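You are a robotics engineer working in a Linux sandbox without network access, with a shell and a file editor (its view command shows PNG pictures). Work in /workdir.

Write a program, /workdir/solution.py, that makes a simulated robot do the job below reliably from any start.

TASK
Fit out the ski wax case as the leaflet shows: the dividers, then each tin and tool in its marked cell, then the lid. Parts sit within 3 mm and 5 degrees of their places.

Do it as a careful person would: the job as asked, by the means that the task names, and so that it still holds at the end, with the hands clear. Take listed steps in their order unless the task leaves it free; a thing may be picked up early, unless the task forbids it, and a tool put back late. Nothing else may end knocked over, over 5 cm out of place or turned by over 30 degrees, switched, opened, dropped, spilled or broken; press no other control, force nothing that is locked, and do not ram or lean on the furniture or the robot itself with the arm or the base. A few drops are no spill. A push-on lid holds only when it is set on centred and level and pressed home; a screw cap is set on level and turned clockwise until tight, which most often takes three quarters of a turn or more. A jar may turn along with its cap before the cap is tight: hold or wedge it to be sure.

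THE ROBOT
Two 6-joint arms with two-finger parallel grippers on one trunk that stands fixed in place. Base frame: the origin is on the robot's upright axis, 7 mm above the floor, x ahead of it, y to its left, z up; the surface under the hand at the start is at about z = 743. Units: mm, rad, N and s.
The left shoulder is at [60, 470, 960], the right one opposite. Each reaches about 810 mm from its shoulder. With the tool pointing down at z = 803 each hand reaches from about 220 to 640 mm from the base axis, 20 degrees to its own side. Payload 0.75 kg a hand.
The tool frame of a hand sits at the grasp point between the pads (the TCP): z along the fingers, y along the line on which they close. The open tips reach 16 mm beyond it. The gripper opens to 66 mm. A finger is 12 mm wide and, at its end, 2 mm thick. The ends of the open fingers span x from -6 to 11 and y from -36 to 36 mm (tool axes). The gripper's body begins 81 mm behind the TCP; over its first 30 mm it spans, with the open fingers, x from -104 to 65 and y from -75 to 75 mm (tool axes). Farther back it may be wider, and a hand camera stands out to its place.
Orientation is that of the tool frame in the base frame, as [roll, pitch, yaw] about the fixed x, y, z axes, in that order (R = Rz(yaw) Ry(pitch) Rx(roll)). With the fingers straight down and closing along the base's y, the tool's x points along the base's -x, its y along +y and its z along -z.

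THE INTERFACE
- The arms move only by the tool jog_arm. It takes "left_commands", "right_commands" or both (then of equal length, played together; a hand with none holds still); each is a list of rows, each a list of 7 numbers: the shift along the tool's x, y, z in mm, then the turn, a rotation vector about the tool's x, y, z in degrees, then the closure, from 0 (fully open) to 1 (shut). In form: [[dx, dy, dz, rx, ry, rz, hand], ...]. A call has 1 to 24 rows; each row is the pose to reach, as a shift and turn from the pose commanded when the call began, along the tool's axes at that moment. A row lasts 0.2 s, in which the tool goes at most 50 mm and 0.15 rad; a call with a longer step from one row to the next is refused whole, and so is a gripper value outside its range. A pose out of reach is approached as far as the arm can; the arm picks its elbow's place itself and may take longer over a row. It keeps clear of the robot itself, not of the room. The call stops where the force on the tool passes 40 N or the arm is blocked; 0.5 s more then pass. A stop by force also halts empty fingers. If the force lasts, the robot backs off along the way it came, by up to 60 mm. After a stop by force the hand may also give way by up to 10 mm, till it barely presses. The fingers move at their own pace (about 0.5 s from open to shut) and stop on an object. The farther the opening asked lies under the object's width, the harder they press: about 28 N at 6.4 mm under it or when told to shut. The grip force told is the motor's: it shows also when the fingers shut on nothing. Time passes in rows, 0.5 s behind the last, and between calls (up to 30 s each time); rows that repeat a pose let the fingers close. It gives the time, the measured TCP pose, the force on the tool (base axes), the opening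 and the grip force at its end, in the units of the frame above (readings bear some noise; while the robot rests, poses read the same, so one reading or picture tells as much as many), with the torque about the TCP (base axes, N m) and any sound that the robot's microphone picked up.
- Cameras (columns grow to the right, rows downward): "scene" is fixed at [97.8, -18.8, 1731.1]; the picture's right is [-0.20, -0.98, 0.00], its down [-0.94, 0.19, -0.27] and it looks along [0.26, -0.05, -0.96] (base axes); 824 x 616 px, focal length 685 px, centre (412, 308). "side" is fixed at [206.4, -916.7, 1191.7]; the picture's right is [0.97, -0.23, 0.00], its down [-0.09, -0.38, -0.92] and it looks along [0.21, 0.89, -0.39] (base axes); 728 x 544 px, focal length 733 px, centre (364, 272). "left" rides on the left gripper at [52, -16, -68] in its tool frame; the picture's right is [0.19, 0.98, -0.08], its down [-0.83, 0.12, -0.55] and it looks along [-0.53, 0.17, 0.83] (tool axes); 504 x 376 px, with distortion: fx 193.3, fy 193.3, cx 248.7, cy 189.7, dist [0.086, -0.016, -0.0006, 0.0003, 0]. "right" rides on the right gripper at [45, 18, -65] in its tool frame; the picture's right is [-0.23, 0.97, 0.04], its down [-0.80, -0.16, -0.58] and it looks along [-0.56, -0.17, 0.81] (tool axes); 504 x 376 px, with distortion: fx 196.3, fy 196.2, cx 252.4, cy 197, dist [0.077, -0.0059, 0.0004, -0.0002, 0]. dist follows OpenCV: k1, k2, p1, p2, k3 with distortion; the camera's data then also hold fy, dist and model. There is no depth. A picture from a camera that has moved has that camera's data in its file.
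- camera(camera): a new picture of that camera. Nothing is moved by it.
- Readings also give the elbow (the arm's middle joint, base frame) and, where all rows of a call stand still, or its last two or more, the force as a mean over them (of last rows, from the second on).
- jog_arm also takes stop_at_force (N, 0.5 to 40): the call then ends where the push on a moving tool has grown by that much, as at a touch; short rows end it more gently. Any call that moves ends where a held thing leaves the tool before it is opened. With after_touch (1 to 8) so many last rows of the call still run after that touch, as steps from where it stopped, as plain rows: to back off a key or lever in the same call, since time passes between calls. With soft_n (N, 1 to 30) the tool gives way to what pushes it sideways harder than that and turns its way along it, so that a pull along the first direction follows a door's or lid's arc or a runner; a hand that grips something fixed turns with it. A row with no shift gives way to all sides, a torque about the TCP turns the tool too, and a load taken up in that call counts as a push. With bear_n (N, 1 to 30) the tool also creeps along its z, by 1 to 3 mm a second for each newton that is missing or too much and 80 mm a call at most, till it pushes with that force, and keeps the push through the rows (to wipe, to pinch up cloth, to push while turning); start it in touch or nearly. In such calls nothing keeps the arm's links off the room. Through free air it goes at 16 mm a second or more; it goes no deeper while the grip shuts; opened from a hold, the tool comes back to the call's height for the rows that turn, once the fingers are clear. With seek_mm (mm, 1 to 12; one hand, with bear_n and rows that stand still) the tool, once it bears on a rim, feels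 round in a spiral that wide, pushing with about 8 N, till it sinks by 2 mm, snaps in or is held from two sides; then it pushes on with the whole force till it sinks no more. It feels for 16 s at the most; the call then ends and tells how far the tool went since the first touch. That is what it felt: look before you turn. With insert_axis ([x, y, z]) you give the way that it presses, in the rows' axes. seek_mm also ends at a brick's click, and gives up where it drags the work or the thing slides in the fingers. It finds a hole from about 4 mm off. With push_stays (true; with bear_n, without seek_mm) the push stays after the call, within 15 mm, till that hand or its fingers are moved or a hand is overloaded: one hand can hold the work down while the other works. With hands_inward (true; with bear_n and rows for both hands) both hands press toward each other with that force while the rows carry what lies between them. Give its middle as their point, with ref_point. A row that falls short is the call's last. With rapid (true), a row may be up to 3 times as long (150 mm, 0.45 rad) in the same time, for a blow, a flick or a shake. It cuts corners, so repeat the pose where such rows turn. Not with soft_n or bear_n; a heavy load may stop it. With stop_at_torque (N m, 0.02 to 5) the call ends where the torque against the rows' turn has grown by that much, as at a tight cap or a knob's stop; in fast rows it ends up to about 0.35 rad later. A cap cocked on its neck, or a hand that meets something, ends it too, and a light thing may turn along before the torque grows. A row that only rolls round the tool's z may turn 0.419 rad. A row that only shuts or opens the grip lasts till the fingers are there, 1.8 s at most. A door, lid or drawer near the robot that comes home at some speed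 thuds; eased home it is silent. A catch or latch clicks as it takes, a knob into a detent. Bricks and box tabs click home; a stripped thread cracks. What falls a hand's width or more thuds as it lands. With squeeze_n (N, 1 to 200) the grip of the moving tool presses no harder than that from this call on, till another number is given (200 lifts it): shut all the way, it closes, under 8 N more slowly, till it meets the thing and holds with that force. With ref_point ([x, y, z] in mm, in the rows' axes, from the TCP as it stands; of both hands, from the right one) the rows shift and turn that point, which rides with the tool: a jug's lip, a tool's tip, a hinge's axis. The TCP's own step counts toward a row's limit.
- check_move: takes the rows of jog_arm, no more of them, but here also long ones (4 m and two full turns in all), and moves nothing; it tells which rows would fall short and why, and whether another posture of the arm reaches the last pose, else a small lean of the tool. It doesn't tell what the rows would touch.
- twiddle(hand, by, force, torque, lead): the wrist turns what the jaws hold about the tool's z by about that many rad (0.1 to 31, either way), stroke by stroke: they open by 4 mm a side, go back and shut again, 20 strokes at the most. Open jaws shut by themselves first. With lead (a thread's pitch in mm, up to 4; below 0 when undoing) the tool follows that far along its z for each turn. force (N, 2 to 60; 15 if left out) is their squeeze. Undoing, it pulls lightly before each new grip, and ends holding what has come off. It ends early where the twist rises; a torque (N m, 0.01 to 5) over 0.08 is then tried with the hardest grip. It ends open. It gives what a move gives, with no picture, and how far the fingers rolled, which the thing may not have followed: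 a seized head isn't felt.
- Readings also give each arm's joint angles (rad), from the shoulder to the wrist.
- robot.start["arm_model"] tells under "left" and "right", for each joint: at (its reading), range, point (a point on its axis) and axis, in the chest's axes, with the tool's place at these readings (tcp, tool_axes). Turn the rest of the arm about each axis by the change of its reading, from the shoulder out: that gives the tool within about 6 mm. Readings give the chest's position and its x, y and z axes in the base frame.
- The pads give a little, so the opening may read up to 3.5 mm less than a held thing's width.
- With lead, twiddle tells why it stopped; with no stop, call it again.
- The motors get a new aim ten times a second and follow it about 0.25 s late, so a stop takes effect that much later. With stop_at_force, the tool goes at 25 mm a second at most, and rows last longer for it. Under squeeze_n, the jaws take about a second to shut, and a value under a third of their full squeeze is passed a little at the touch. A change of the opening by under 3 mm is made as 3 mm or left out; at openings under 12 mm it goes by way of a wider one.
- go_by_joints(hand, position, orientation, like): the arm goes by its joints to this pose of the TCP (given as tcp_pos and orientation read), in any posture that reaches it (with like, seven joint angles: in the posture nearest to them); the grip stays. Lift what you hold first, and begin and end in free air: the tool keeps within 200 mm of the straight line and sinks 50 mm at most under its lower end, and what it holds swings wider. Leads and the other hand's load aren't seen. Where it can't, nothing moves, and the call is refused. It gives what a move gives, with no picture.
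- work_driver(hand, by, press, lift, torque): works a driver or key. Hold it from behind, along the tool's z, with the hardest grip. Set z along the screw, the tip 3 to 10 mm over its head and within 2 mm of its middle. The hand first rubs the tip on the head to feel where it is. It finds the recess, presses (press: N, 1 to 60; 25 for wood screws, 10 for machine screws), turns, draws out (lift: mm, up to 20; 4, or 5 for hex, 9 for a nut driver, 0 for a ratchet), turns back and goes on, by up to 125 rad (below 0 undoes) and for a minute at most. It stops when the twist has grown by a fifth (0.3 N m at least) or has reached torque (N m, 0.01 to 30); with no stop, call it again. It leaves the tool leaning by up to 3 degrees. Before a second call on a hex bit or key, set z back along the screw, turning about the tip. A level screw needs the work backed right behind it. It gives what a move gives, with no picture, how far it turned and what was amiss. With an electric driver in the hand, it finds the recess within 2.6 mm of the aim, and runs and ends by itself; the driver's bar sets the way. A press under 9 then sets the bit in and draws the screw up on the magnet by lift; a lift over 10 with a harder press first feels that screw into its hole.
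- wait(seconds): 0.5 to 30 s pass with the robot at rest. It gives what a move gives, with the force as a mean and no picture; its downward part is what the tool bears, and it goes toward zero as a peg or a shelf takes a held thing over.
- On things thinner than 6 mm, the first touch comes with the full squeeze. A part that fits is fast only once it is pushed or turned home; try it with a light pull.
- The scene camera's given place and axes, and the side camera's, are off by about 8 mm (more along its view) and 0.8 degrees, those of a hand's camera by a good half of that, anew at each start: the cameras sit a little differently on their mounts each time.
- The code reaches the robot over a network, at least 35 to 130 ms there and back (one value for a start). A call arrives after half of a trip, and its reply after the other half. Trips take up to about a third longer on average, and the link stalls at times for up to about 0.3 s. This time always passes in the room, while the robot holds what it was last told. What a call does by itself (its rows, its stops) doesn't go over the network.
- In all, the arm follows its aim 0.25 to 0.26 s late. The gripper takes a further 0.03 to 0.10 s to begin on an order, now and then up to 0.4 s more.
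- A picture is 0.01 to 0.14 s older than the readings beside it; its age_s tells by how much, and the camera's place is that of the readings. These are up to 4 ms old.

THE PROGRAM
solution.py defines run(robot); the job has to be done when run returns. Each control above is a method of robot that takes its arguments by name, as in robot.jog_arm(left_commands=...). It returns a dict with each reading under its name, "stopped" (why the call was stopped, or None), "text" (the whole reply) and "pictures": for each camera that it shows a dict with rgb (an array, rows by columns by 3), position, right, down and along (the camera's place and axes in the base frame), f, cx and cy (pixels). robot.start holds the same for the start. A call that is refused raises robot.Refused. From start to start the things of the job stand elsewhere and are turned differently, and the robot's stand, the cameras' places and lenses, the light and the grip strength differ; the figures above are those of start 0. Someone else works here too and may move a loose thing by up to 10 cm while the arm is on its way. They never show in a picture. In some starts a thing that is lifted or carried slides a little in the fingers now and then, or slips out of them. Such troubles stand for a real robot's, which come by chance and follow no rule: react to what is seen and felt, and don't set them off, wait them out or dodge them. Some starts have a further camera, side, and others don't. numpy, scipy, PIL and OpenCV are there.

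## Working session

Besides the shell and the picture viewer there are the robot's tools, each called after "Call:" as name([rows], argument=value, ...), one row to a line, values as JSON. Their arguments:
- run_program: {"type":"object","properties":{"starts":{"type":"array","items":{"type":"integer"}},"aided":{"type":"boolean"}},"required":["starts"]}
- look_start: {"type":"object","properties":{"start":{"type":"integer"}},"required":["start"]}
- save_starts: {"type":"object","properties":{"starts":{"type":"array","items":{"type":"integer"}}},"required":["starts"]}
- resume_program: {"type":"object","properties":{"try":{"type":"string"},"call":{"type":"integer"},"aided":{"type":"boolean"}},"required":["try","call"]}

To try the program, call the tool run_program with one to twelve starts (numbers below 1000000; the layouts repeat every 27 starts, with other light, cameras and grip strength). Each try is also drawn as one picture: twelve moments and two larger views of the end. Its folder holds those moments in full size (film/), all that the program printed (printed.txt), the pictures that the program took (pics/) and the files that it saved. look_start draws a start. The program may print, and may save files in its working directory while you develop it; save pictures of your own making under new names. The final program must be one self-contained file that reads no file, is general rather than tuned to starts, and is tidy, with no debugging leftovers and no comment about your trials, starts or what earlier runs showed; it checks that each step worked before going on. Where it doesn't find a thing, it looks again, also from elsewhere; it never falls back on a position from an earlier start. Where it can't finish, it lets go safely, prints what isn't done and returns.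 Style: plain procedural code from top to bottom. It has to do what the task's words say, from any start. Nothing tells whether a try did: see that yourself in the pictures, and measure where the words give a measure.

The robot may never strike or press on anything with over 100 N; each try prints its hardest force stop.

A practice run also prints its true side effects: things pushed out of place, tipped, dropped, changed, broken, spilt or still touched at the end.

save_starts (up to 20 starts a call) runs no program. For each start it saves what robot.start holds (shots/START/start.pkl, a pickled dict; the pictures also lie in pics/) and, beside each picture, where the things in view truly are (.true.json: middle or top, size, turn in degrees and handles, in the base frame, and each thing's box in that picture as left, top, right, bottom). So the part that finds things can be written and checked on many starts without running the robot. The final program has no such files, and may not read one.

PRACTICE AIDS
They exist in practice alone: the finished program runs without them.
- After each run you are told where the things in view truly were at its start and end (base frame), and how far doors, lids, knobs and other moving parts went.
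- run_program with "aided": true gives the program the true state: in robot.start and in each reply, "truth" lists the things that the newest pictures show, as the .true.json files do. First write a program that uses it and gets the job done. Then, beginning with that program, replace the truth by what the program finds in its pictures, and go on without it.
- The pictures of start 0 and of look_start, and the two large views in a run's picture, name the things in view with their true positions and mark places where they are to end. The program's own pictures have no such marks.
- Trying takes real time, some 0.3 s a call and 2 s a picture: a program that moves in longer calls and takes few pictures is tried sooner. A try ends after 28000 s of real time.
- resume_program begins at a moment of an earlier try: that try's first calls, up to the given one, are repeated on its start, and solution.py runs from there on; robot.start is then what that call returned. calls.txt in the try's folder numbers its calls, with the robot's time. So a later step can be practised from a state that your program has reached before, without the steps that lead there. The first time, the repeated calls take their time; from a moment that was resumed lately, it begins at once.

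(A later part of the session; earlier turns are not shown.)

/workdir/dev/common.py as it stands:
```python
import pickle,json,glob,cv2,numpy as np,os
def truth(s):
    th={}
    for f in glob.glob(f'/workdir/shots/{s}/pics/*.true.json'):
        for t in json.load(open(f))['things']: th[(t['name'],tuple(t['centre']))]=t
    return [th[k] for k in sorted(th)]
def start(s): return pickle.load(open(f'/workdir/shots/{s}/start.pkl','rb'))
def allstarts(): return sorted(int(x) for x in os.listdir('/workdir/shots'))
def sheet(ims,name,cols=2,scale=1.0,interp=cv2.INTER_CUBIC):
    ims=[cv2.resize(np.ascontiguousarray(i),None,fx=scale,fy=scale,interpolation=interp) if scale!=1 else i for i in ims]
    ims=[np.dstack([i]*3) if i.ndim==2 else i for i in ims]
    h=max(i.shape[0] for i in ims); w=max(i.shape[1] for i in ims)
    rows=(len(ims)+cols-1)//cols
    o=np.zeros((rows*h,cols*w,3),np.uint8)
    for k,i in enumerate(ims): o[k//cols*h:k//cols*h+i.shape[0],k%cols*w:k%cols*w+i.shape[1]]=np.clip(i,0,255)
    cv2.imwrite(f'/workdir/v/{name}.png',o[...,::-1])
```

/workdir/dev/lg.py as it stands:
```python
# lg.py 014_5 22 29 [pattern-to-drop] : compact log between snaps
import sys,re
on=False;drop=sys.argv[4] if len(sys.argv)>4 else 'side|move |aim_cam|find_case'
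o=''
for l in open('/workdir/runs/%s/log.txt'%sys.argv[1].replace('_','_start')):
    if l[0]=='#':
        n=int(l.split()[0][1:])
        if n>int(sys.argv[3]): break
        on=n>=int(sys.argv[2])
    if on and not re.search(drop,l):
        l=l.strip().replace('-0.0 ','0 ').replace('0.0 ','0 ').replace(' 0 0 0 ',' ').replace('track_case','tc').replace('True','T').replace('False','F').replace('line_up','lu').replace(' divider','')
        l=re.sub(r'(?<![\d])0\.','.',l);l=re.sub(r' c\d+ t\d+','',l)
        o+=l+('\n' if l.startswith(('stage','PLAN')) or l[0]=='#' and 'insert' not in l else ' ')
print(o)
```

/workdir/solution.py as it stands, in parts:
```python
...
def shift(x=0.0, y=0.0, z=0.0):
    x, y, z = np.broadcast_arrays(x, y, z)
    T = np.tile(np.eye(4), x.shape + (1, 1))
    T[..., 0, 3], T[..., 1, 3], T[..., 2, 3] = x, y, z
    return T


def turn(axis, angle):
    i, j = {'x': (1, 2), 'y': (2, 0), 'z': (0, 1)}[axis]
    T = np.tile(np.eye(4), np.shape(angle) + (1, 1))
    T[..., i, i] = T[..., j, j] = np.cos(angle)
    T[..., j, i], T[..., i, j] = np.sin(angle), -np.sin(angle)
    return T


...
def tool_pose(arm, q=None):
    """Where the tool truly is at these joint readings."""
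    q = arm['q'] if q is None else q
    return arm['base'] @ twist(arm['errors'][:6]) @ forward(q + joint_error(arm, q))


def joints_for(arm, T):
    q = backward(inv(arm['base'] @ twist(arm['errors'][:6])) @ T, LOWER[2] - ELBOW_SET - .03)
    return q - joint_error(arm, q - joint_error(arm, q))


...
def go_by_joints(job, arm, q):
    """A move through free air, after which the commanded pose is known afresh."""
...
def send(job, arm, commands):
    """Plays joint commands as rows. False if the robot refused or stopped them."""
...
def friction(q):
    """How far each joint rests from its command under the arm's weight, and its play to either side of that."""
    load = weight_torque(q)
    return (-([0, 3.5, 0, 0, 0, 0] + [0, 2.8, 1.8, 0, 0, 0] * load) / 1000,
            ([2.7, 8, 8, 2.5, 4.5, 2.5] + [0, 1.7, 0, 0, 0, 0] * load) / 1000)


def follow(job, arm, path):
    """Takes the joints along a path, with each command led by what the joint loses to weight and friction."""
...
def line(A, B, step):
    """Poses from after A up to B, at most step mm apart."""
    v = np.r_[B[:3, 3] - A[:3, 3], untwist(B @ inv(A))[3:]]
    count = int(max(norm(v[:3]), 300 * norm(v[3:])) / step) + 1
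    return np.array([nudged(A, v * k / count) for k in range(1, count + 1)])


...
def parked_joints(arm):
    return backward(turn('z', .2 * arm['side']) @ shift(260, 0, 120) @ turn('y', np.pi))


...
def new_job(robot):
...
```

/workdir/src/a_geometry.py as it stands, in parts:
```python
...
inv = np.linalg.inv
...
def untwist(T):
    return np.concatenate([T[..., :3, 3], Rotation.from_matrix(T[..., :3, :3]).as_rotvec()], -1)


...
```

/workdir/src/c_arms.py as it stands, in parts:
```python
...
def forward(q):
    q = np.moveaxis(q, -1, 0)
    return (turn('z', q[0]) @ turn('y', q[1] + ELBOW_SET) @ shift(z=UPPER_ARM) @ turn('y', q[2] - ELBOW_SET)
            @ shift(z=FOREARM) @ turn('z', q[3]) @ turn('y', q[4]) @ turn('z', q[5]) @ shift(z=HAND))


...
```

View /workdir/v/a.png

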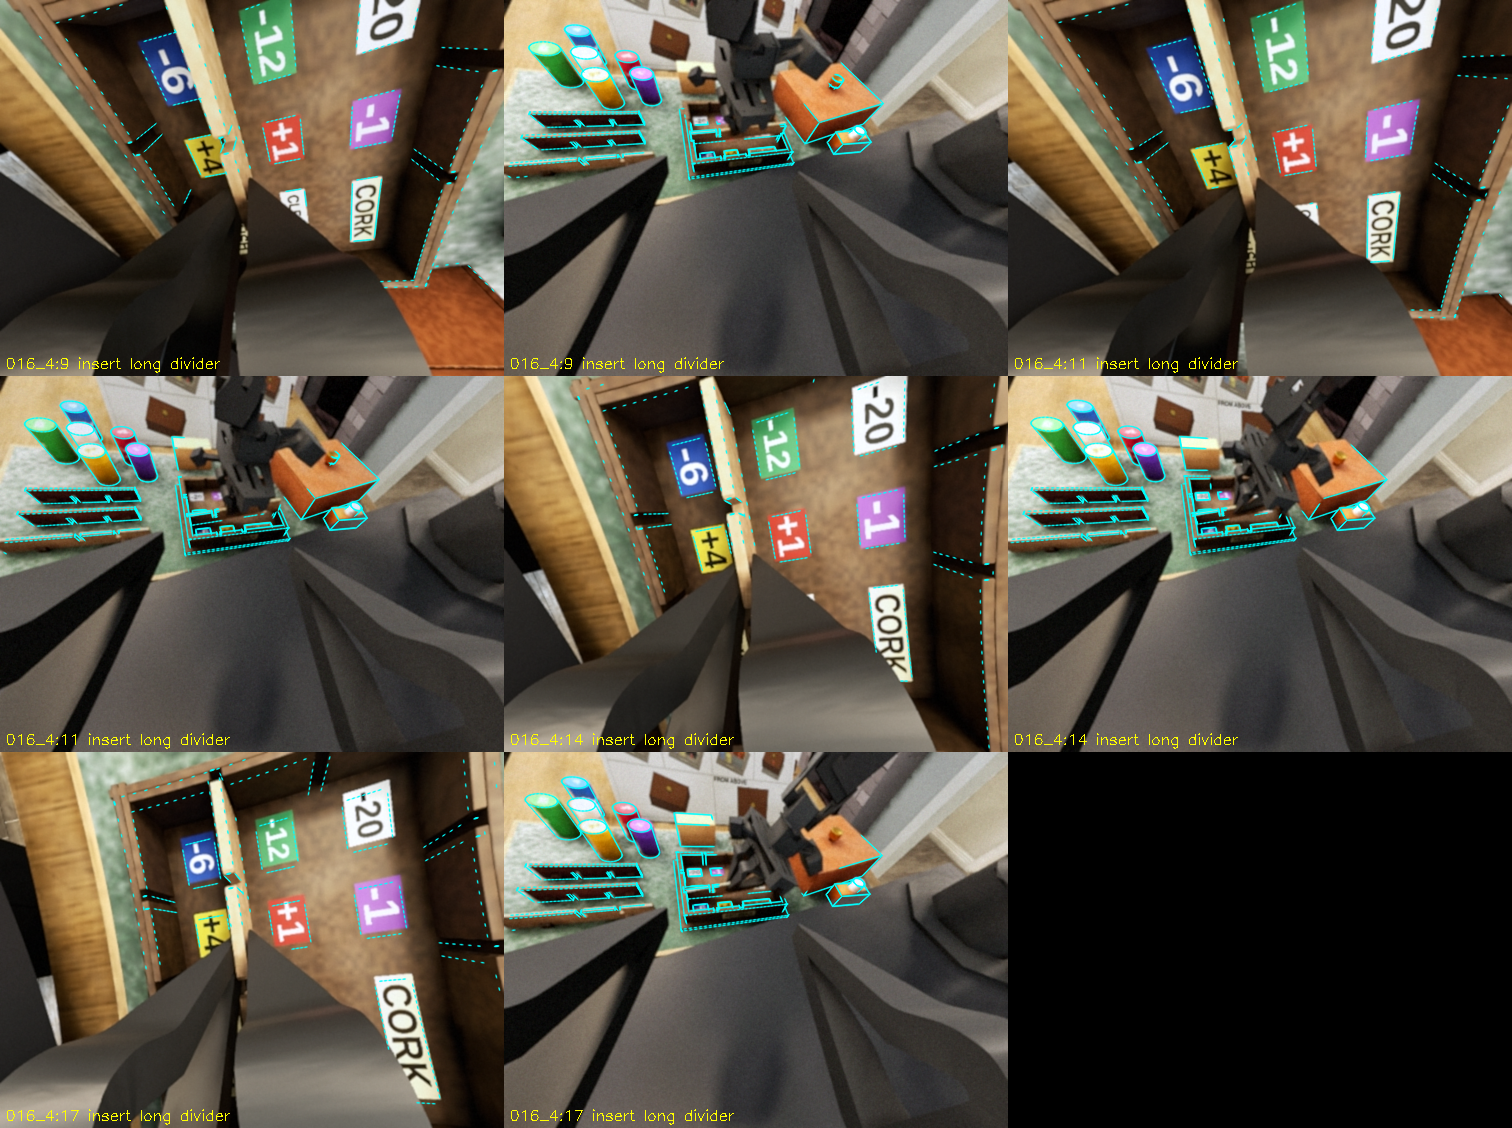

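```bash
cd /workdir/dev && python lg.py 016_22 26 52; echo; python lg.py 016_16 13 24
```

```text
#26 insert short stage 75 0 56.07 [-.4 -1.9 55.7 .3 .3 .2] [-4.1 7.4 -.3]
tc T .57 [.2 -.3 -.0] held (.80 .74) [0 0 -.1 -.1 0 -.0] 3.80 #27 insert short stage 35.20 0 33.41 [-.1 1.3 33.3 .3 .1 -.2] [1.0 -.6 1.8]
lu [-.9 .6 25.2 .1 .2 -.2] lu [.3 -.1 25.6 0 -.2 -.0] tc T .53 [.9 .1 -.0] held (.75 .70) [.3 -.1 -.9 -.2 -2.0 -.3] 3.80 #28 insert short stage 17.70 0 22.55 [.1 -.2 20.1 -.2 -2.2 .7] [-.6 -1.2 4.5]
lu [-.8 .5 25.1 0 .2 .2] lu [0 .5 26.2 -.2 0 -.2] lu [-.6 0 25.4 0 0 -.1] tc T .48 [.1 .3 -.3] tc F .73 [-1.1 .1 .2] held (.75 .71) [-.1 .1 -.5 -.1 -2.2 -.3] 3.80 #29 insert short stage 16.05 .50 23.17 [.1 -1.3 20.6 -.2 -2.3 .1] [-1.1 1.0 7.1]
lu [.5 .3 28.1 -.3 .2 -.2] tc T .46 [.5 .3 -.3] tc F .73 [-.5 -.1 .2] held (.61 .66) [.5 -.1 -1.1 0 -3.9 .1] 3.80 #30 insert short stage 16.67 1.00 25.12 [1.1 -.9 20.3 -.3 -4.3 .2] [.2 -1.3 3.4]
lu [-.2 0 26.0 -.2 -.1 -.4] tc T .51 [.3 -.5 -.4] held (.77 .71) [-.4 -.1 .4 -.1 1.0 .3] 3.80 #31 insert short stage 17.70 1.50 17.65 [0 .2 16.6 .2 .9 .5] [3.4 -5.9 -1.2]
tc T .35 [-1.5 -.3 -.0] tc F .70 [-1.6 -.2 .3] held (.73 .67) [.1 -.1 .7 -.1 0 .0] 3.80 #32 insert short stage 5.65 0 4.93 [-.5 .1 4.9 .2 -.1 -.3] [.2 -.7 2.5]
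tc T .37 [-1.1 -.4 .0] tc F .71 [-1.5 -.1 .3] held (.90 .85) [.2 .2 .2 0 .1 .0] 3.80 #33 insert short stage -3 0 -.22 [-.8 .3 -.3 .2 .1 .1] [-.9 2.1 5.8]
centre [-.8 .3 -.3] tc T .74 [-.5 .4 .1] #34 placed short T (.80 .75) [-.2 1.0 .7 6.2 .1 -.2] .35 .99
#35 survey (.56 .77 .69 .80 .84 .97 .89 .70 .75 .56 .79)
PLAN (short left 2.49 1 14.65 15.00 .00 [0 0 3.6])
refine short .80 1.00 .90 [.5 -.6 -.1] -4.34 refine red tin .87 1.00 .55 [2.4 -.2 -3.5] -3.80 #36 pick short T
refine short .85 1.00 .58 [0 1.0 1.1] -3.04 #37 last look T
gripped 3.80 4.65 [.4 .1 -.3 0 0 .0] tc T .59 [.9 .1 .0] held (.72 .63) [.5 0 -1.3 0 .6 -.1] 3.80 #38 insert short stage 75 0 53.71 [-1.2 .9 52.7 .1 .9 .1] [-2.3 5.5 -.5]
tc T .58 [.9 -.4 -.1] held (.68 .62) [.1 -.1 .1 -.1 .3 .1] 3.80 #39 insert short stage 35.20 0 34.62 [-1.0 .7 34.2 .2 .4 .1] [1.1 -1.1 3.1]
lu [-1.4 1.8 23.5 .4 0 .1] lu [-1.0 1.1 22.5 .5 .3 .1] lu [.3 -.4 25.0 0 0 -.3] lu [-.4 1.9 23.0 .5 .2 .1] lu [-.4 -1.2 25.0 -.2 .2 -.3] tc T .51 [.8 .2 -.0] held (.80 .73) [.4 -.2 -.1 -.1 .3 .1] 3.80 #40 insert short stage 17.70 0 23.19 [.6 -2.2 23.1 -.4 0 .2] [-2.1 3.2 12.4]
lu [-.7 1.9 23.6 .4 .2 .1] lu [-1.0 .7 23.4 .2 .2 -.1] lu [-.5 1.9 21.6 .4 .2 .1] lu [.2 .1 23.1 .2 .1 -.1] tc T .51 [.1 -.2 -.1] held (.74 .68) [-.4 .1 0 -.1 .4 .2] 3.80 #41 insert short stage 16.69 .50 23.37 [1.8 -2.5 23.1 -.5 .2 -.3] [.5 -.4 6.7]
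lu [-.7 1.0 24.7 .1 .2 .1] lu [-.4 .6 24.1 0 .3 -.2] lu [-1.5 .9 22.8 .4 .3 -.1] lu [.5 1.6 21.6 .5 .2 .1] lu [-.4 -1.3 23.8 0 0 -.3] tc T .51 [1.1 .4 -.0] held (.71 .64) [0 -.1 -.1 -.1 .3 .1] 3.80 #42 insert short stage 16.87 1.00 23.43 [1.6 -2.7 23.3 -.6 -.1 -.0] [2.4 -8.5 9.3]
lu [-.3 .1 25.6 0 .1 -.1] tc T .53 [-.1 .1 -.1] held (.66 .60) [.1 -.1 -.3 -.1 .4 .0] 3.80 #43 insert short stage 16.93 1.50 23.64 [.9 -1.4 23.5 -.3 .1 -.1] [3.0 -6.8 4.8]
lu [-.6 1.2 22.8 .3 .1 .2] lu [-.2 -.3 24.7 -.1 .1 -.3] tc T .53 [.5 .1 .1] held (.70 .65) [-.2 .2 0 -.1 .4 .2] 3.80 #44 insert short stage 17.14 2.00 23.12 [1.7 -.3 23.0 0 .1 -.7] [2.0 -4.8 1.6]
lu [-.2 1.5 22.8 .2 .1 -.0] lu [-.3 -.6 25.5 -.2 0 -.0] lu [-.8 .4 24.0 .2 .2 -.3] lu [-.9 .5 23.6 .2 .3 -.1] lu [-.2 1.7 21.0 .3 .3 .4] tc T .46 [3.0 -.1 .3] tc F .69 [-.4 .5 .5] held (.56 .71) [.6 -.2 -1.3 0 -3.9 .0] 3.80 #45 insert short stage 16.62 2.50 21.74 [-.2 -1.3 17.4 .2 -3.9 -.0] [3.6 -8.2 -2.5]
GIVEUP 3.00 [-1.1 1.1 .8 .2 1.2 -1.2] #46 survey (.56 .78 .68 .81 .84 .96 .91 .68 .74 .54 .79)
PLAN (short left 2.45 1 13.80 13.81 -.76 [2.3 .3 .7])
tc T .56 [2.1 .5 .3] held (.65 .60) [-.3 -.2 .6 0 1.8 .2] 3.80 #47 insert short stage 75 0 56.52 [-1.5 2.6 54.3 0 2.0 -.6] [-3.5 8.6 .1]
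tc T .58 [.2 .1 -.1] held (.72 .67) [-.2 0 .4 0 .3 .0] 3.80 #48 insert short stage 35.20 0 32.97 [-1.3 .5 32.5 .3 .4 -.1] [.7 -2.7 2.2]
lu [-.4 .8 23.9 .3 0 -.0] lu [-.8 .6 23.8 .3 .2 .1] lu [-.5 -.7 25.6 -.3 .2 -.1] lu [.2 .8 24.0 -.1 .2 -.1] lu [-.4 -.3 25.7 .1 .2 -.1] tc T .51 [.7 0 -.0] held (.62 .61) [.3 -.2 -.3 -.2 .1 -.1] 3.80 #49 insert short stage 17.70 0 23.57 [1.0 -.5 23.2 -.2 -.4 .6] [-.7 -2.3 15.8]
lu [-.1 1.9 22.8 .2 -.1 .0] lu [-.2 -.1 25.2 0 .2 -.2] tc T .52 [-.1 -.1 .0] held (.74 .68) [-.1 .1 .1 -.2 .2 .1] 3.80 #50 insert short stage 17.07 .50 23.96 [.8 -2.2 23.5 -.3 -.4 -.1] [-5.9 10.7 9.0]
lu [-.8 1.7 23.3 .2 .3 -.1] lu [-1.3 .6 24.0 .2 .4 -.1] lu [0 .7 23.6 .2 .3 -.2] lu [-.5 -.8 25.3 .1 .1 .0] lu [1.7 .7 25.0 -.1 0 .1] tc T .53 [2.2 .9 .0] held (.74 .69) [-.1 .1 -.2 0 .3 .0] 3.80 #51 insert short stage 17.46 1.00 22.96 [.8 .8 22.9 -.3 0 .1] [-.4 1.2 3.8]
lu [.1 1.0 24.5 -.1 .2 -.2] lu [-1.2 -.2 24.3 0 .2 -.1] lu [-.6 .3 23.6 -.1 .2 .1] lu [.4 1.1 23.4 .2 .2 .3] lu [-1.0 .2 23.5 .4 .3 -.1] tc T .49 [.6 .3 -.1] tc F .70 [-2.3 .4 .1] held (.71 .65) [-.1 0 -.2 0 -.1 -.1] 3.80 #52 insert short stage 16.46 1.50 24.58 [1.6 -2.9 24.3 -.6 -.2 -.2] [2.7 -8.4 2.7]
lu [-1.8 2.0 23.5 .5 .1 -.0] lu [-.2 1.7 24.3 .3 .1 -.1] lu [-.7 1.0 23.5 .5 .1 .0] lu [.9 1.2 24.4 .4 .1 .3] lu [-1.2 .7 24.0 .6 0 -.2] tc T .55 [1.0 .3 -.2] held (.78 .71) [.1 0 .3 0 .2 .0] 3.80 

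#13 pick long T
refine long .75 1.00 .85 [-.4 .5 1.7] 1.81 #14 last look T
gripped 3.40 4.66 [.3 .1 2.8 0 0 .0] tc T .82 [-.1 -.5 .0] held (.72 .66) [-.7 -.1 1.2 0 -.8 -.2] 3.40 #15 insert long stage 75 0 53.74 [-1.0 .2 52.4 -.1 .9 -.2] [-6.4 5.5 -.6]
tc T .70 [0 -.1 -.2] held (.71 .66) [-.2 .1 .3 .1 -.2 -.1] 3.40 #16 insert long stage 35.21 0 31.53 [-2.2 -1.4 30.7 -.3 .5 .4] [-3.7 2.7 .3]
lu [.1 .4 25.9 -.1 -.2 .1] lu [.4 -1.6 24.3 0 -.1 -.1] lu [-.5 .6 25.5 .2 -.2 .0] lu [-.8 -.7 23.0 .1 .1 .2] lu [-.2 .7 24.6 .3 -.2 .3] tc T .65 [-.3 .2 .1] held (.67 .62) [.3 0 -.7 .1 2.7 -.4] 3.40 #17 insert long stage 17.71 0 24.08 [2.0 .6 19.9 .1 -2.9 .2] [.8 -.7 3.1]
lu [-.8 .2 23.9 .1 0 .3] lu [.2 -.8 24.8 0 0 -.1] lu [-1.3 -.1 24.7 -.2 .3 -.1] lu [-.9 -.6 23.9 -.2 .4 .1] lu [.6 0 25.0 .1 .1 -.2] tc T .64 [.9 .5 -.4] held (.70 .64) [0 .4 -.3 .1 2.5 .2] 3.40 #18 insert long stage 17.58 .50 22.55 [.6 .2 18.7 0 -2.7 .2] [-.1 .6 3.4]
lu [-.8 -.2 24.6 -.2 0 -.1] lu [-.3 -1.1 24.5 -.2 .2 -.1] lu [-1.7 .1 23.9 -.4 .6 .2] lu [.7 -.4 24.1 -.2 -.1 .1] lu [1.1 .6 26.1 0 -.3 .1] tc T .89 [.6 .7 .0] held (.72 .67) [.3 -.1 -.5 0 -.8 .3] 3.40 #19 insert long stage 16.05 1.00 24.87 [1.5 1.4 24.3 .7 .4 -.4] [3.6 -3.0 10.8]
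lu [-2.5 .5 24.3 0 .5 .3] lu [-.6 -1.4 24.9 -.4 .3 -.2] lu [-1.2 -.2 23.9 -.1 .5 .3] lu [.7 -1.4 24.7 -.2 0 -.3] lu [.9 .5 26.2 .1 -.1 .0] tc T .71 [2.6 .3 -.3] held (.61 .62) [-.1 -.2 0 0 -3.6 -.1] 3.40 #20 insert long stage 17.71 1.50 25.54 [-1.9 .1 20.9 .3 3.2 .4] [-6.0 4.3 1.2]
lu [-.8 -1.8 24.2 -.3 .3 .0] lu [-1.0 .7 25.3 -.1 .2 .2] lu [-1.3 -1.0 23.9 -.2 0 -.1] lu [.3 .5 26.9 -.1 -.1 -.1] lu [-1.0 -1.3 23.8 -.3 .3 .3] tc T .73 [4.3 1.6 -.3] held (.62 .62) [-.2 -.1 .3 0 -3.2 -.2] 3.40 #21 insert long stage 17.71 2.00 25.37 [-3.4 -.6 21.1 .4 3.0 .3] [-5.2 3.0 -.6]
lu [-1.0 0 25.9 -.1 -.1 .2] lu [-1.0 -.7 24.0 -.3 0 .1] lu [.3 0 24.6 -.1 0 -.2] tc T .63 [.7 .3 -.1] held (.70 .64) [0 .1 .4 0 -.8 .1] 3.40 #22 insert long stage 17.71 2.50 19.44 [0 .2 18.2 .2 .9 .0] [-2.0 1.8 .8]
tc T .73 [-.9 -.6 .2] held (.70 .65) [.2 .1 -.0] 3.40 #23 insert long stage 12.94 2.50 14.24 [.4 .6 14.0 .2 -.2 .0] [-2.3 1.2 .4]
tc T .62 [-1.4 -.2 .0] held (.71 .66) [-.1 .1 -.0] 3.40 #24 insert long stage 2.24 0 1.40 [.1 0 1.2 -.2 -.1 .0] [-2.8 .9 1.2]
tc T .63 [.2 -.2 .1] held (.71 .65) [-.1 0 .1 0 0 .0] 3.40 
```

```bash
cd /workdir && cat > dev/exp1.py <<'EOF'
import pickle
def run(robot):
    job=new_job(robot);L=[]
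    for arm in job['arms']:
        arm['base']=shift(z=205-960)@arm['shoulder'];arm['command']=arm['q'];go_by_joints(job,arm,parked_joints(arm))
    arm=job['arms'][0]
    def rec(tag,aim): L.append((tag,aim,arm['command'].copy(),arm['q'].copy()))
    for r in (575,500):
        T=arm['base']@turn('z',-.9)@shift(r,0,-50)@turn('y',np.pi)
        q=joints_for(arm,T);qh=joints_for(arm,shift(z=9)@T)
        go_by_joints(job,arm,q)
        for k in range(10):
            follow(job,arm,joints_for(arm,line(tool_pose(arm),shift(z=9)@T,2.5)));rec('jogup%d'%r,qh)
            follow(job,arm,joints_for(arm,line(shift(z=9)@T,T,1)));rec('jog%d'%r,q)
        sag,play=friction(q);d=np.sign(q-qh)*(abs(q-qh)>1e-4)
        for k in range(8):
            go_by_joints(job,arm,qh+sag-d*play);rec('jointup%d'%r,qh)
            go_by_joints(job,arm,q+sag+d*play);rec('joint%d'%r,q)
        for k in range(8):
            go_by_joints(job,arm,q+sag-play-.012);rec('allback%d'%r,q)
            go_by_joints(job,arm,q+sag+play);rec('all%d'%r,q)
        for k in range(12):
            go_by_joints(job,arm,arm['command']+.001);rec('creep%d'%r,q)
        for k in range(8):
            send(job,arm,[qh+sag-d*play]);rec('oneup%d'%r,qh)
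            send(job,arm,[q+sag+d*play]);rec('one%d'%r,q)
        for k in range(6):
            send(job,arm,[arm['command']]*3);rec('still%d'%r,q)
        for k in range(12):
            send(job,arm,[arm['command']+.001*d]);rec('jcreep%d'%r,q)
    pickle.dump(L,open('L.pkl','wb'))
EOF
cat src/[a-g]_*.py | grep -v '#DBG' > solution.py; cat dev/exp1.py >> solution.py
```

```text
(no output)
```

Call:
run_program(starts=[22], aided=true)

```text
start 22: the program ran to its end; ended at 218 s after 200 calls; force stops 0; side effects: none; picture: runs/017_start22/film.png
truly, at the start (base frame, mm): long divider middle [267.0, 163.0, 769.0], turned 88.0 degrees; short divider middle [351.0, 161.0, 769.0], turned -114.0 degrees; long divider middle [309.0, 162.0, 769.0], turned 88.0 degrees; short divider middle [394.0, 160.0, 769.0], turned 88.0 degrees; white wax tin middle [512.0, 68.0, 782.0], turned -135.0 degrees; green wax tin middle [449.0, 208.0, 782.0], turned -103.0 degrees; blue wax tin middle [515.0, 221.0, 782.0], turned -92.0 degrees; purple wax tin middle [577.0, 189.0, 775.0], turned -140.0 degrees; red wax tin middle [439.0, 142.0, 782.0], turned -135.0 degrees; yellow wax tin middle [412.0, 70.0, 782.0], turned 174.0 degrees; waxing cork middle [483.0, -13.0, 781.0], turned -92.0 degrees; black ski brush middle [480.0, -116.0, 781.0], turned -92.0 degrees; orange cleaner flask middle [267.0, -243.0, 783.0], turned 165.0 degrees; wax case lid middle [433.0, -340.0, 798.0], turned 64.0 degrees; ski wax case middle [341.0, -60.0, 772.0], turned -92.0 degrees; green project board middle [374.0, -61.0, 757.0], turned -92.0 degrees
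truly, at the end (base frame, mm): long divider middle [267.0, 163.0, 769.0], turned 88.0 degrees; short divider middle [351.0, 161.0, 769.0], turned -114.0 degrees; long divider middle [309.0, 162.0, 769.0], turned 88.0 degrees; short divider middle [394.0, 160.0, 769.0], turned 88.0 degrees; white wax tin middle [512.0, 68.0, 782.0], turned -135.0 degrees; green wax tin middle [449.0, 208.0, 782.0], turned -103.0 degrees; blue wax tin middle [515.0, 221.0, 782.0], turned -92.0 degrees; purple wax tin middle [577.0, 189.0, 775.0], turned -140.0 degrees; red wax tin middle [439.0, 142.0, 782.0], turned -135.0 degrees; yellow wax tin middle [412.0, 70.0, 782.0], turned 174.0 degrees; waxing cork middle [483.0, -13.0, 781.0], turned -92.0 degrees; black ski brush middle [480.0, -116.0, 781.0], turned -92.0 degrees; orange cleaner flask middle [267.0, -243.0, 783.0], turned 165.0 degrees; wax case lid middle [433.0, -340.0, 798.0], turned 64.0 degrees; ski wax case middle [341.0, -60.0, 772.0], turned -92.0 degrees; green project board middle [374.0, -61.0, 757.0], turned -92.0 degrees
```

```bash
cd /workdir/dev && cat > t.py <<'EOF'
from lib import *
L=pickle.load(open(sorted(glob.glob('/workdir/runs/0*/L.pkl'))[-1],'rb'))
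np.set_printoptions(precision=1)
for tag in dict.fromkeys(l[0] for l in L):
    A=[l for l in L if l[0]==tag];e=np.array([l[2]-l[3] for l in A])*1000;p=np.array([(turn('z',.9)@(forward(l[3])-forward(l[1])))[:3,3] for l in A])
    print(tag,'lead',e.mean(0),'sd',e[1:].std(0),'pos',p.mean(0),p[1:].std(0).round(2).tolist())
    if 'creep' in tag or 'still' in tag: print(e.T[:3])
print(L[0][1],L[-1][1])
EOF
python t.py; tail -n +20 ../runs/017_start22/calls.txt | head -8 | cut -c1-150
```

```text
jogup575 lead [  0.3 -17.4 -16.6  -0.9   7.3   1.3] sd [ 1.6 12.3  7.7  2.4  5.2  2.7] pos [0.3 0.1 0.2] [0.29, 0.61, 2.3]
jog575 lead [  0.4 -50.1   1.6  -0.4  -6.9   1.3] sd [1.5 3.2 9.4 1.9 7.4 2.6] pos [-0.5 -0.2 -0.8] [0.38, 0.8, 2.66]
jointup575 lead [  0.6  -2.7 -21.8   0.   10.8   2. ] sd [ 0.3  5.5 10.9  1.   7.6  0.3] pos [ 0.1 -0.3 -0.4] [0.2, 0.22, 0.28]
joint575 lead [  0.5 -54.3   5.   -0.1  -7.    1.7] sd [0.1 3.6 9.7 1.3 7.7 0.4] pos [ 0.1 -0.2  0.7] [0.2, 0.2, 2.24]
allback575 lead [ -3.  -56.2  -7.2  -1.   -6.5  -1.3] sd [0.7 5.2 8.1 1.7 4.3 1. ] pos [ 5.8 -9.5 11.3] [0.66, 0.16, 1.21]
all575 lead [ 2.7 -6.3  1.2  3.1  3.4  2.7] sd [0.8 3.6 6.2 1.7 4.4 1.6] pos [-0.3 -0.1 -0.4] [0.32, 0.14, 0.45]
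creep575 lead [  2.9 -10.   -9.3   0.3   3.2   3.4] sd [0.9 2.7 8.3 1.4 6.4 1.1] pos [ -5.4   5.3 -11.2] [1.52, 2.49, 3.36]
[[  2.9   2.7   4.    3.7   3.5   4.2   1.2   2.2   1.9   3.    2.9   2.1]
 [ -8.6  -7.3  -6.5 -10.4 -12.1 -11.  -11.6  -8.1  -6.4 -14.5 -13.6 -10. ]
 [ -9.  -12.4 -17.7  -8.3  -2.2  -1.9  -5.2 -19.9 -20.7   1.2   2.3 -17.8]]
oneup575 lead [ -1.3  -4.3 -23.6  -0.7   9.6  -2.4] sd [ 0.9  4.  10.6  1.2  5.5  0.6] pos [-0.5  0.9 -1.8] [0.66, 0.67, 1.23]
one575 lead [ -1.2 -54.    4.1  -0.5  -8.6  -2.2] sd [0.8 3.8 7.7 1.4 3.3 0.5] pos [-0.4  0.8  0.6] [0.59, 0.64, 0.98]
still575 lead [ -0.1 -58.1  17.    1.6 -13.7  -2.6] sd [0. 0. 0. 0. 0. 0.] pos [ 0.8 -0.3  2.1] [0.0, 0.0, 0.0]
[[ -0.1  -0.1  -0.1  -0.1  -0.1  -0.1]
 [-58.1 -58.1 -58.1 -58.1 -58.1 -58.1]
 [ 17.   17.   17.   17.   17.   17. ]]
jcreep575 lead [  0.3 -59.2  12.1   1.6 -12.6  -2.2] sd [0.4 2.8 4.7 0.  3.3 0.4] pos [ 0.5 -0.5  1.7] [0.06, 0.24, 0.76]
[[ -0.1  -0.1  -0.1  -0.1  -0.1  -0.1   0.7   0.7   0.7   0.7   0.7   0.7]
 [-58.7 -59.8 -60.8 -61.8 -62.8 -63.8 -54.7 -55.6 -56.6 -57.6 -58.6 -59.6]
 [ 13.4  14.8  15.8  16.8  17.8  18.8   5.8   6.3   7.3   8.3   9.3  10.3]]
jogup500 lead [ -0.4 -41.2 -11.6  -0.5   1.6  -1.1] sd [1.1 7.7 4.6 2.2 4.8 4.3] pos [ 0.1  0.  -0.4] [0.35, 0.38, 1.64]
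jog500 lead [-0.4 -3.5 -2.3 -0.6 -1.7 -0.5] sd [1.3 2.5 2.1 1.7 2.8 2.9] pos [-0.3  0.1  0.4] [0.3, 0.41, 1.03]
jointup500 lead [  0.4 -46.9 -14.   -0.4   3.9   1.9] sd [0.5 1.8 3.6 1.1 4.6 0.7] pos [-0.  -0.1  0.2] [0.2, 0.19, 0.22]
joint500 lead [ 0.6 -3.3  1.1 -0.8 -4.4  2.2] sd [0.4 1.1 2.1 0.7 1.9 0.5] pos [-0.1 -0.1  0.3] [0.19, 0.24, 0.15]
allback500 lead [ -3.5 -48.4 -11.7  -0.9  -7.4  -4.8] sd [0.6 2.4 4.1 1.  3.9 1.9] pos [ 6.2 -8.3  9.7] [0.42, 0.22, 0.22]
all500 lead [ 2.8 -3.9  1.5  3.6  5.1  4.5] sd [0.4 1.7 2.8 0.8 2.2 0.8] pos [ 0.1 -0.2  0.1] [0.37, 0.21, 0.26]
creep500 lead [ 1.9 -7.1 -3.4  2.2  1.1  3.1] sd [0.8 1.4 1.5 2.2 1.5 2.1] pos [-5.7  4.9 -7.9] [1.83, 2.44, 2.47]
[[ 0.7  1.2  2.4  3.   3.7  2.   2.5  1.6  1.3  1.7  1.1  1.3]
 [-8.7 -7.4 -9.1 -7.5 -6.7 -7.2 -4.4 -4.7 -8.6 -7.3 -6.5 -7.1]
 [ 2.4 -3.  -2.2 -3.  -3.8 -2.  -7.7 -4.7 -4.1 -3.9 -4.4 -3.9]]
oneup500 lead [ -2.  -48.4 -12.6  -0.3   3.1  -4.6] sd [1.3 3.4 6.1 0.9 4.  1.3] pos [ 0.1  1.  -0.2] [0.82, 0.67, 0.92]
one500 lead [-1.5 -6.3  5.7 -0.2 -6.9 -3.9] sd [1.9 3.5 6.7 1.3 4.  1.9] pos [0.5 0.8 0.1] [0.92, 0.95, 0.7]
still500 lead [  2.8 -15.1  18.4  -0.4 -12.4   0.3] sd [0. 0. 0. 0. 0. 0.] pos [ 2.5 -1.3 -0.6] [0.0, 0.0, 0.0]
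[[  2.9   2.8   2.8   2.8   2.8   2.8]
 [-15.4 -15.1 -15.1 -15.1 -15.1 -15.1]
 [ 18.9  18.4  18.4  18.4  18.4  18.4]]
jcreep500 lead [ 1.9 -9.5  2.8  0.2 -2.2 -1.6] sd [0.6 2.9 4.4 0.5 3.2 1.2] pos [-0.3 -1.  -7.4] [1.01, 0.24, 2.77]
[[  3.    2.7   2.7   2.1   2.4   1.1   1.1   1.2   1.7   1.6   1.7   1.4]
 [-14.2 -13.4 -12.4 -11.4  -9.9  -8.8  -7.8  -7.3  -4.7  -4.2  -7.6 -11.9]
 [ 10.9   9.5   9.5   4.3   0.9   1.8   2.8   3.3  -4.4  -3.5  -1.8   0.7]]
[-0.9  0.9  0.5  0.   1.7  0. ] [-0.9  0.6  1.3  0.   1.3  0. ]
20 40.6 s jog_arm
21 43.1 s jog_arm
22 45.1 s jog_arm
23 47.7 s jog_arm
24 48.5 s go_by_joints
25 49.3 s go_by_joints
26 50.1 s go_by_joints
27 50.9 s go_by_joints
```

```bash
cd /workdir/dev && cat > t.py <<'EOF'
from lib import *
L=pickle.load(open(sorted(glob.glob('/workdir/runs/0*/L.pkl'))[-1],'rb'))
np.set_printoptions(precision=1)
for tags in (('jogup500','jog500'),('jointup500','joint500'),('oneup500','one500'),('oneup575','one575'),('still500','jcreep500')):
    A=[l for l in L if l[0] in tags];R=turn('z',.9)
    p=np.array([np.r_[(R@(forward(l[3])-forward(l[1])))[:3,3],untwist(R@forward(l[3])@inv(R@forward(l[1])))[3:]*1000] for l in A])
    print(tags);print(p.T)
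EOF
python t.py
```

```text
('jogup500', 'jog500')
[[ 0.4 -0.4 -0.1 -0.2  0.6  0.1 -0.1 -0.1  0.4 -0.3 -0.1 -0.6  0.3  0.  -0.5 -0.3  0.3 -0.8 -0.3 -0.6]
 [ 0.2  0.3 -0.  -0.2 -0.7  0.3 -0.   0.5  0.4 -0.6 -0.2  0.6  0.1 -0.  -0.2  0.5  0.6 -0.4  0.   0.3]
 [ 1.7  1.2  0.2 -0.6  0.7  1.7 -1.2  0.1  0.1 -0.6 -2.5 -1.7  2.3  0.4 -2.7  0.6  0.2  1.5 -2.6  1. ]
 [ 0.4  1.6 -1.6 -0.6 -0.6  3.6 -1.6  1.6  1.6 -3.6 -0.4  3.6  1.6  0.6 -2.6  1.6  1.6 -3.6  0.6  1.6]
 [ 2.  -5.   4.   2.   5.  -5.   4.  -2.  -2.  -4.   4.   3.  -2.  -4.   4.  -3.   3.  -2.   3.  -0. ]
 [-0.6 -0.6 -0.6 -0.6 -0.6  4.4  4.4 -5.6  1.4  3.4 -0.6 -2.6 -2.6  5.4 -0.6 -2.6 -2.6  8.4  1.4 -5.6]]
('jointup500', 'joint500')
[[ 0.1 -0.1  0.3  0.1  0.2  0.1 -0.1 -0.  -0.2 -0.  -0.3 -0.3  0.  -0.4 -0.1 -0. ]
 [ 0.3 -0.   0.  -0.4 -0.4  0.1  0.1 -0.2 -0.3 -0.2 -0.1 -0.1 -0.2 -0.4 -0.4  0.3]
 [-0.3  0.2  0.1  0.6  0.2  0.1  0.3  0.2 -0.1  0.3  0.5  0.4  0.   0.2  0.5  0.3]
 [ 1.6  1.6  1.6  0.6  0.6  1.6  1.6  0.6  0.6  0.6 -0.6 -0.6 -1.6  0.6 -0.4  1.6]
 [ 0.   0.  -3.   0.   2.   0.   3.  -2.  -2.   0.   2.  -0.  -4.  -2.   3.   0. ]
 [ 1.4  1.4  1.4  1.4  1.4  1.4  1.4  1.4  1.4  1.4  1.4  1.4  1.4  1.4  1.4  1.4]]
('oneup500', 'one500')
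[[-1.1 -1.2 -1.2 -0.5 -0.3 -0.1  0.1  0.6  0.8  1.4  1.5  0.6  0.4  0.6  0.9  2.5]
 [ 2.3  1.5  1.5  1.4  1.1  1.1  0.8  1.4  1.4  1.4  1.1  0.8  0.7  0.1 -0.6 -1.4]
 [ 0.6  1.2 -0.8 -0.6 -0.7 -0.8 -0.1 -0.1 -1.5 -0.9 -0.5  0.8  1.7  0.9 -0.1  0.4]
 [ 1.6  0.4  0.4  0.4  0.4 -1.6 -1.6  1.6  1.6  1.6 -0.6 -1.6  0.4  0.4  0.4  0.4]
 [-0.  -0.  -0.  -0.   2.   2.   2.  -0.  -0.  -0.   2.   0.  -0.  -0.   2.   2. ]
 [-4.6 -2.6 -2.6 -2.6 -2.6 -1.6 -1.6 -2.6 -2.6 -2.6 -2.6 -2.6 -2.6 -2.6 -2.6 -2.6]]
('oneup575', 'one575')
[[-0.7 -0.  -0.1 -0.3 -0.1 -0.2 -0.4 -0.2 -0.3 -1.1 -1.9 -0.9 -0.6 -1.   0.3  0.8]
 [ 3.   2.5  1.6  1.5  0.9  0.9  1.   0.8  0.7  0.9  0.6  0.4 -0.4 -0.4 -0.3 -0.3]
 [-7.7  0.1 -0.6 -0.1 -1.2 -0.2 -1.6 -0.  -1.6 -0.4 -3.2  2.   0.4  0.9  0.7  2.1]
 [ 0.6  0.4  0.4  0.4  1.6  1.6  1.6  1.6  1.6  1.6  1.6  1.6 -1.6 -1.6 -0.6 -1.6]
 [12.   5.   2.   3.  -0.   2.  -0.   2.   2.   3.   5.  -0.   0.   2.  -2.  -2. ]
 [ 0.4  1.4 -0.6 -0.6 -0.6 -0.6 -0.6 -0.6 -0.6 -0.6 -0.6 -1.6 -2.6 -2.6 -2.6 -2.6]]
('still500', 'jcreep500')
[[  2.5   2.5   2.5   2.5   2.5   2.5   1.2   1.1   1.2   0.2  -0.5  -0.5  -0.5  -0.3  -1.4  -1.3  -1.   -2.4]
 [ -1.4  -1.3  -1.3  -1.3  -1.3  -1.3  -1.4  -1.3  -1.2  -1.2  -1.3  -0.7  -0.7  -0.7  -1.   -0.9  -0.7  -0.8]
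 [ -0.6  -0.6  -0.6  -0.6  -0.6  -0.6  -3.1  -3.9  -4.2  -6.   -7.   -7.   -7.   -7.4  -9.1  -9.4 -11.4 -13.6]
 [  0.4   0.4   0.4   0.4   0.4   0.4   0.6   0.6   0.6  -0.6  -0.6  -0.6  -0.6  -0.6  -0.6  -0.6   0.6  -0.5]
 [  2.    2.    2.    2.    2.    2.    5.    5.    4.    7.    8.    8.    8.    7.    8.    8.   10.   21. ]
 [ -2.6  -2.6  -2.6  -2.6  -2.6  -2.6  -2.6  -2.6  -2.6  -2.6  -3.6  -3.6  -3.6  -3.6  -3.6  -3.6  -4.6  -4.6]]
```

```bash
cd /workdir && cat > dev/exp1.py <<'EOF'
import pickle
def run(robot):
    job=new_job(robot);L=[]
    for arm in job['arms']:
        arm['base']=shift(z=205-960)@arm['shoulder'];arm['command']=arm['q'];go_by_joints(job,arm,parked_joints(arm))
    arm=job['arms'][0]
    def rec(tag,aim): L.append((tag,aim,arm['command'].copy(),arm['q'].copy()))
    T=arm['base']@turn('z',-.9)@shift(500,0,-80)@turn('y',np.pi)
    q=joints_for(arm,T);sag,play=friction(q);c=q+sag+play
    for tag,back,n in (('joint',.012,0),('one',.012,1),('eight',.012,8),('big',.08,8)):
        b=q+sag-play-back;go_by_joints(job,arm,b)
        for k in range(20):
            for A,B,t in ((b,c,tag),(c,b,tag+'back')):
                send(job,arm,np.linspace(A,B,n+1)[1:]) if n else go_by_joints(job,arm,B)
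                rec(t,q if B is c else q-back)
    pickle.dump(L,open('L.pkl','wb'))
EOF
cat src/[a-g]_*.py | grep -v '#DBG' > solution.py; cat dev/exp1.py >> solution.py
cat > dev/t.py <<'EOF'
from lib import *
np.set_printoptions(precision=1)
for f in sorted(glob.glob('/workdir/runs/%s*/L.pkl'%sys.argv[1])):
  L=pickle.load(open(f,'rb'))
  for tag in dict.fromkeys(l[0] for l in L):
    A=[l for l in L if l[0]==tag];R=turn('z',.9)
    p=np.array([np.r_[(R@(forward(l[3])-forward(l[1])))[:3,3],untwist(R@forward(l[3])@inv(R@forward(l[1])))[3:]*1000] for l in A])
    print(tag,p.mean(0),p.std(0),np.mean([l[2]-l[3] for l in A],0)*1000)
    if 'back' not in tag and len(sys.argv)<3: print(p.T[:3])
EOF
```

```text
(no output)
```

Call:
run_program(starts=[16], aided=true)

```text
start 16: the program ran to its end; ended at 265 s after 166 calls; force stops 0; side effects: none; picture: runs/018_start16/film.png
truly, at the start (base frame, mm): long divider middle [339.0, 246.0, 776.0], turned 103.0 degrees; short divider middle [413.0, 276.0, 776.0], turned 96.0 degrees; long divider middle [379.0, 256.0, 776.0], turned 103.0 degrees; short divider middle [460.0, 275.0, 776.0], turned 103.0 degrees; white wax tin middle [608.0, 376.0, 781.0], turned 44.0 degrees; green wax tin middle [482.0, 340.0, 789.0], turned -80.0 degrees; blue wax tin middle [513.0, 283.0, 789.0], turned -63.0 degrees; purple wax tin middle [581.0, 248.0, 789.0], turned 50.0 degrees; red wax tin middle [520.0, 224.0, 789.0], turned -137.0 degrees; yellow wax tin middle [541.0, 349.0, 789.0], turned -65.0 degrees; waxing cork middle [588.0, 133.0, 787.0], turned -77.0 degrees; black ski brush middle [611.0, 34.0, 787.0], turned -77.0 degrees; orange cleaner flask middle [460.0, -245.0, 789.0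], turned -167.0 degrees; wax case lid middle [586.0, -147.0, 804.0], turned -161.0 degrees; ski wax case middle [464.0, 52.0, 778.0], turned -77.0 degrees; green project board middle [496.0, 60.0, 764.0], turned -77.0 degrees
truly, at the end (base frame, mm): long divider middle [339.0, 246.0, 776.0], turned 103.0 degrees; short divider middle [413.0, 276.0, 776.0], turned 96.0 degrees; long divider middle [379.0, 256.0, 776.0], turned 103.0 degrees; short divider middle [460.0, 275.0, 776.0], turned 103.0 degrees; white wax tin middle [608.0, 376.0, 781.0], turned 44.0 degrees; green wax tin middle [482.0, 340.0, 789.0], turned -80.0 degrees; blue wax tin middle [513.0, 283.0, 789.0], turned -63.0 degrees; purple wax tin middle [581.0, 248.0, 789.0], turned 50.0 degrees; red wax tin middle [520.0, 224.0, 789.0], turned -137.0 degrees; yellow wax tin middle [541.0, 349.0, 789.0], turned -65.0 degrees; waxing cork middle [588.0, 133.0, 787.0], turned -77.0 degrees; black ski brush middle [611.0, 34.0, 787.0], turned -77.0 degrees; orange cleaner flask middle [460.0, -245.0, 789.0], turned -167.0 degrees; wax case lid middle [586.0, -147.0, 804.0], turned -161.0 degrees; ski wax case middle [464.0, 52.0, 778.0], turned -77.0 degrees; green project board middle [496.0, 60.0, 764.0], turned -77.0 degrees
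```

```bash
cd /workdir/dev && python t.py 018
```

```text
joint [ 0.  -0.2 -0.2 -0.7  0.9  1.9] [0.3 0.3 0.2 1.5 1.7 1.8] [ 2.7 -5.2  2.7  3.3  3.5  4.2]
[[-0.1 -0.1  0.2  0.2  0.3 -0.7  0.2  0.3 -0.5  0.3  0.2 -0.  -0.2 -0.2  0.5 -0.8  0.2 -0.3  0.3  0.4]
 [-0.3  0.  -0.5 -0.2 -0.1 -0.1 -0.   0.1 -0.2  0.3  0.1 -0.1 -0.3  0.2 -0.2 -0.5 -0.6  0.1 -0.4 -0.6]
 [-0.2 -0.2 -0.3 -0.1 -0.1 -0.1 -0.6 -0.3  0.1  0.2  0.2 -0.2 -0.7 -0.3 -0.5 -0.2  0.1 -0.2 -0.4 -0.2]]
jointback [ 0.2  0.5  0.7  0.6 -0.1 -2.9] [0.3 0.2 0.2 1.7 1.7 1.8] [ -3.5 -47.1 -11.9  -3.1  -7.   -6. ]
one [ 0.2  0.2 -0.5 -1.4  0.1  2.4] [1.1 1.4 1.8 1.2 1.7 1.9] [ 1.8 -5.6  2.3  4.   5.1  3.5]
[[ 0.5 -1.3 -1.3 -0.8  1.1 -0.1  1.1 -1.5 -0.3  0.2  0.2  0.7  0.2  2.3  2.7 -0.2  0.1 -1.  -0.2  1.1]
 [ 1.5 -1.8 -1.2 -0.1 -0.4  1.1  0.9 -0.1 -1.2 -1.9 -0.7  0.3 -0.4  2.1  3.   2.8  0.1  1.4 -1.5 -0.3]
 [ 1.4  2.3  1.4  2.9  1.7  1.2  1.1  0.7 -1.5 -0.7 -2.  -2.8 -2.4 -0.8 -1.3 -2.9 -1.6 -2.1 -2.6 -2. ]]
oneback [-0.1  0.6  0.3 -1.  -0.3 -2.5] [1.3 1.3 2.  1.5 1.8 1.9] [ -4.4 -46.4 -14.4  -1.3  -4.9  -7.1]
eight [-0.6 -0.1 -1.   0.1  2.4  0.7] [0.8 0.6 0.7 1.5 3.2 1.4] [ 2.9 -5.  -0.4  2.4  5.   3.4]
[[-0.1 -1.5 -1.4 -0.7 -0.6  0.1 -0.4 -2.4 -1.3 -0.7 -0.6 -0.7 -1.  -0.8  1.1 -1.5  0.4 -0.3  0.1  0.4]
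 [-0.2 -1.1  0.8 -0.1  0.1 -0.4  0.7  0.4  0.2 -0.2  0.5 -0.3 -0.6 -0.3  0.   0.3  1.2 -0.9 -1.  -0.3]
 [-2.  -1.8 -1.2  0.1  0.3 -0.3 -0.8 -2.6 -1.4 -1.1 -0.5 -0.6 -0.9 -0.2 -1.  -1.  -1.4 -1.8 -0.3 -1.3]]
eightback [ 1.  -0.1  1.4 -0.3 -4.8  0. ] [0.9 0.7 0.6 1.6 2.7 3. ] [ -2.7 -46.  -11.6  -2.2  -3.5  -2.5]
big [-0.2  0.3 -0.6 -0.7  2.7  0.3] [0.7 0.9 0.9 2.1 2.5 2.5] [ 1.8 -6.2  3.1  3.2  2.3  1.6]
[[-1.1  1.6 -0.3  0.2  0.9 -1.3 -0.9 -0.6  0.5 -1.1  0.3 -0.6 -0.8  0.1 -0.3 -0.5  0.3 -0.1  0.4 -0.4]
 [-1.1 -0.6  0.2  1.1  0.3 -0.8 -0.3 -0.   0.6  0.1 -1.1 -0.7  0.   0.8  1.5  2.4  1.8  1.   0.3  0.4]
 [-0.7 -0.4 -0.5 -1.1 -0.1  0.6 -1.8 -1.9 -0.4 -1.2  1.3 -2.  -0.4  0.2 -1.  -0.3  0.6 -0.3 -0.3 -1.9]]
bigback [-0.3  1.3  0.8  2.3 -0.9 -0.1] [1.1 0.9 1.  2.2 1.8 2.2] [ -4.3 -44.8 -15.4  -4.6  -5.2  -3.8]
```

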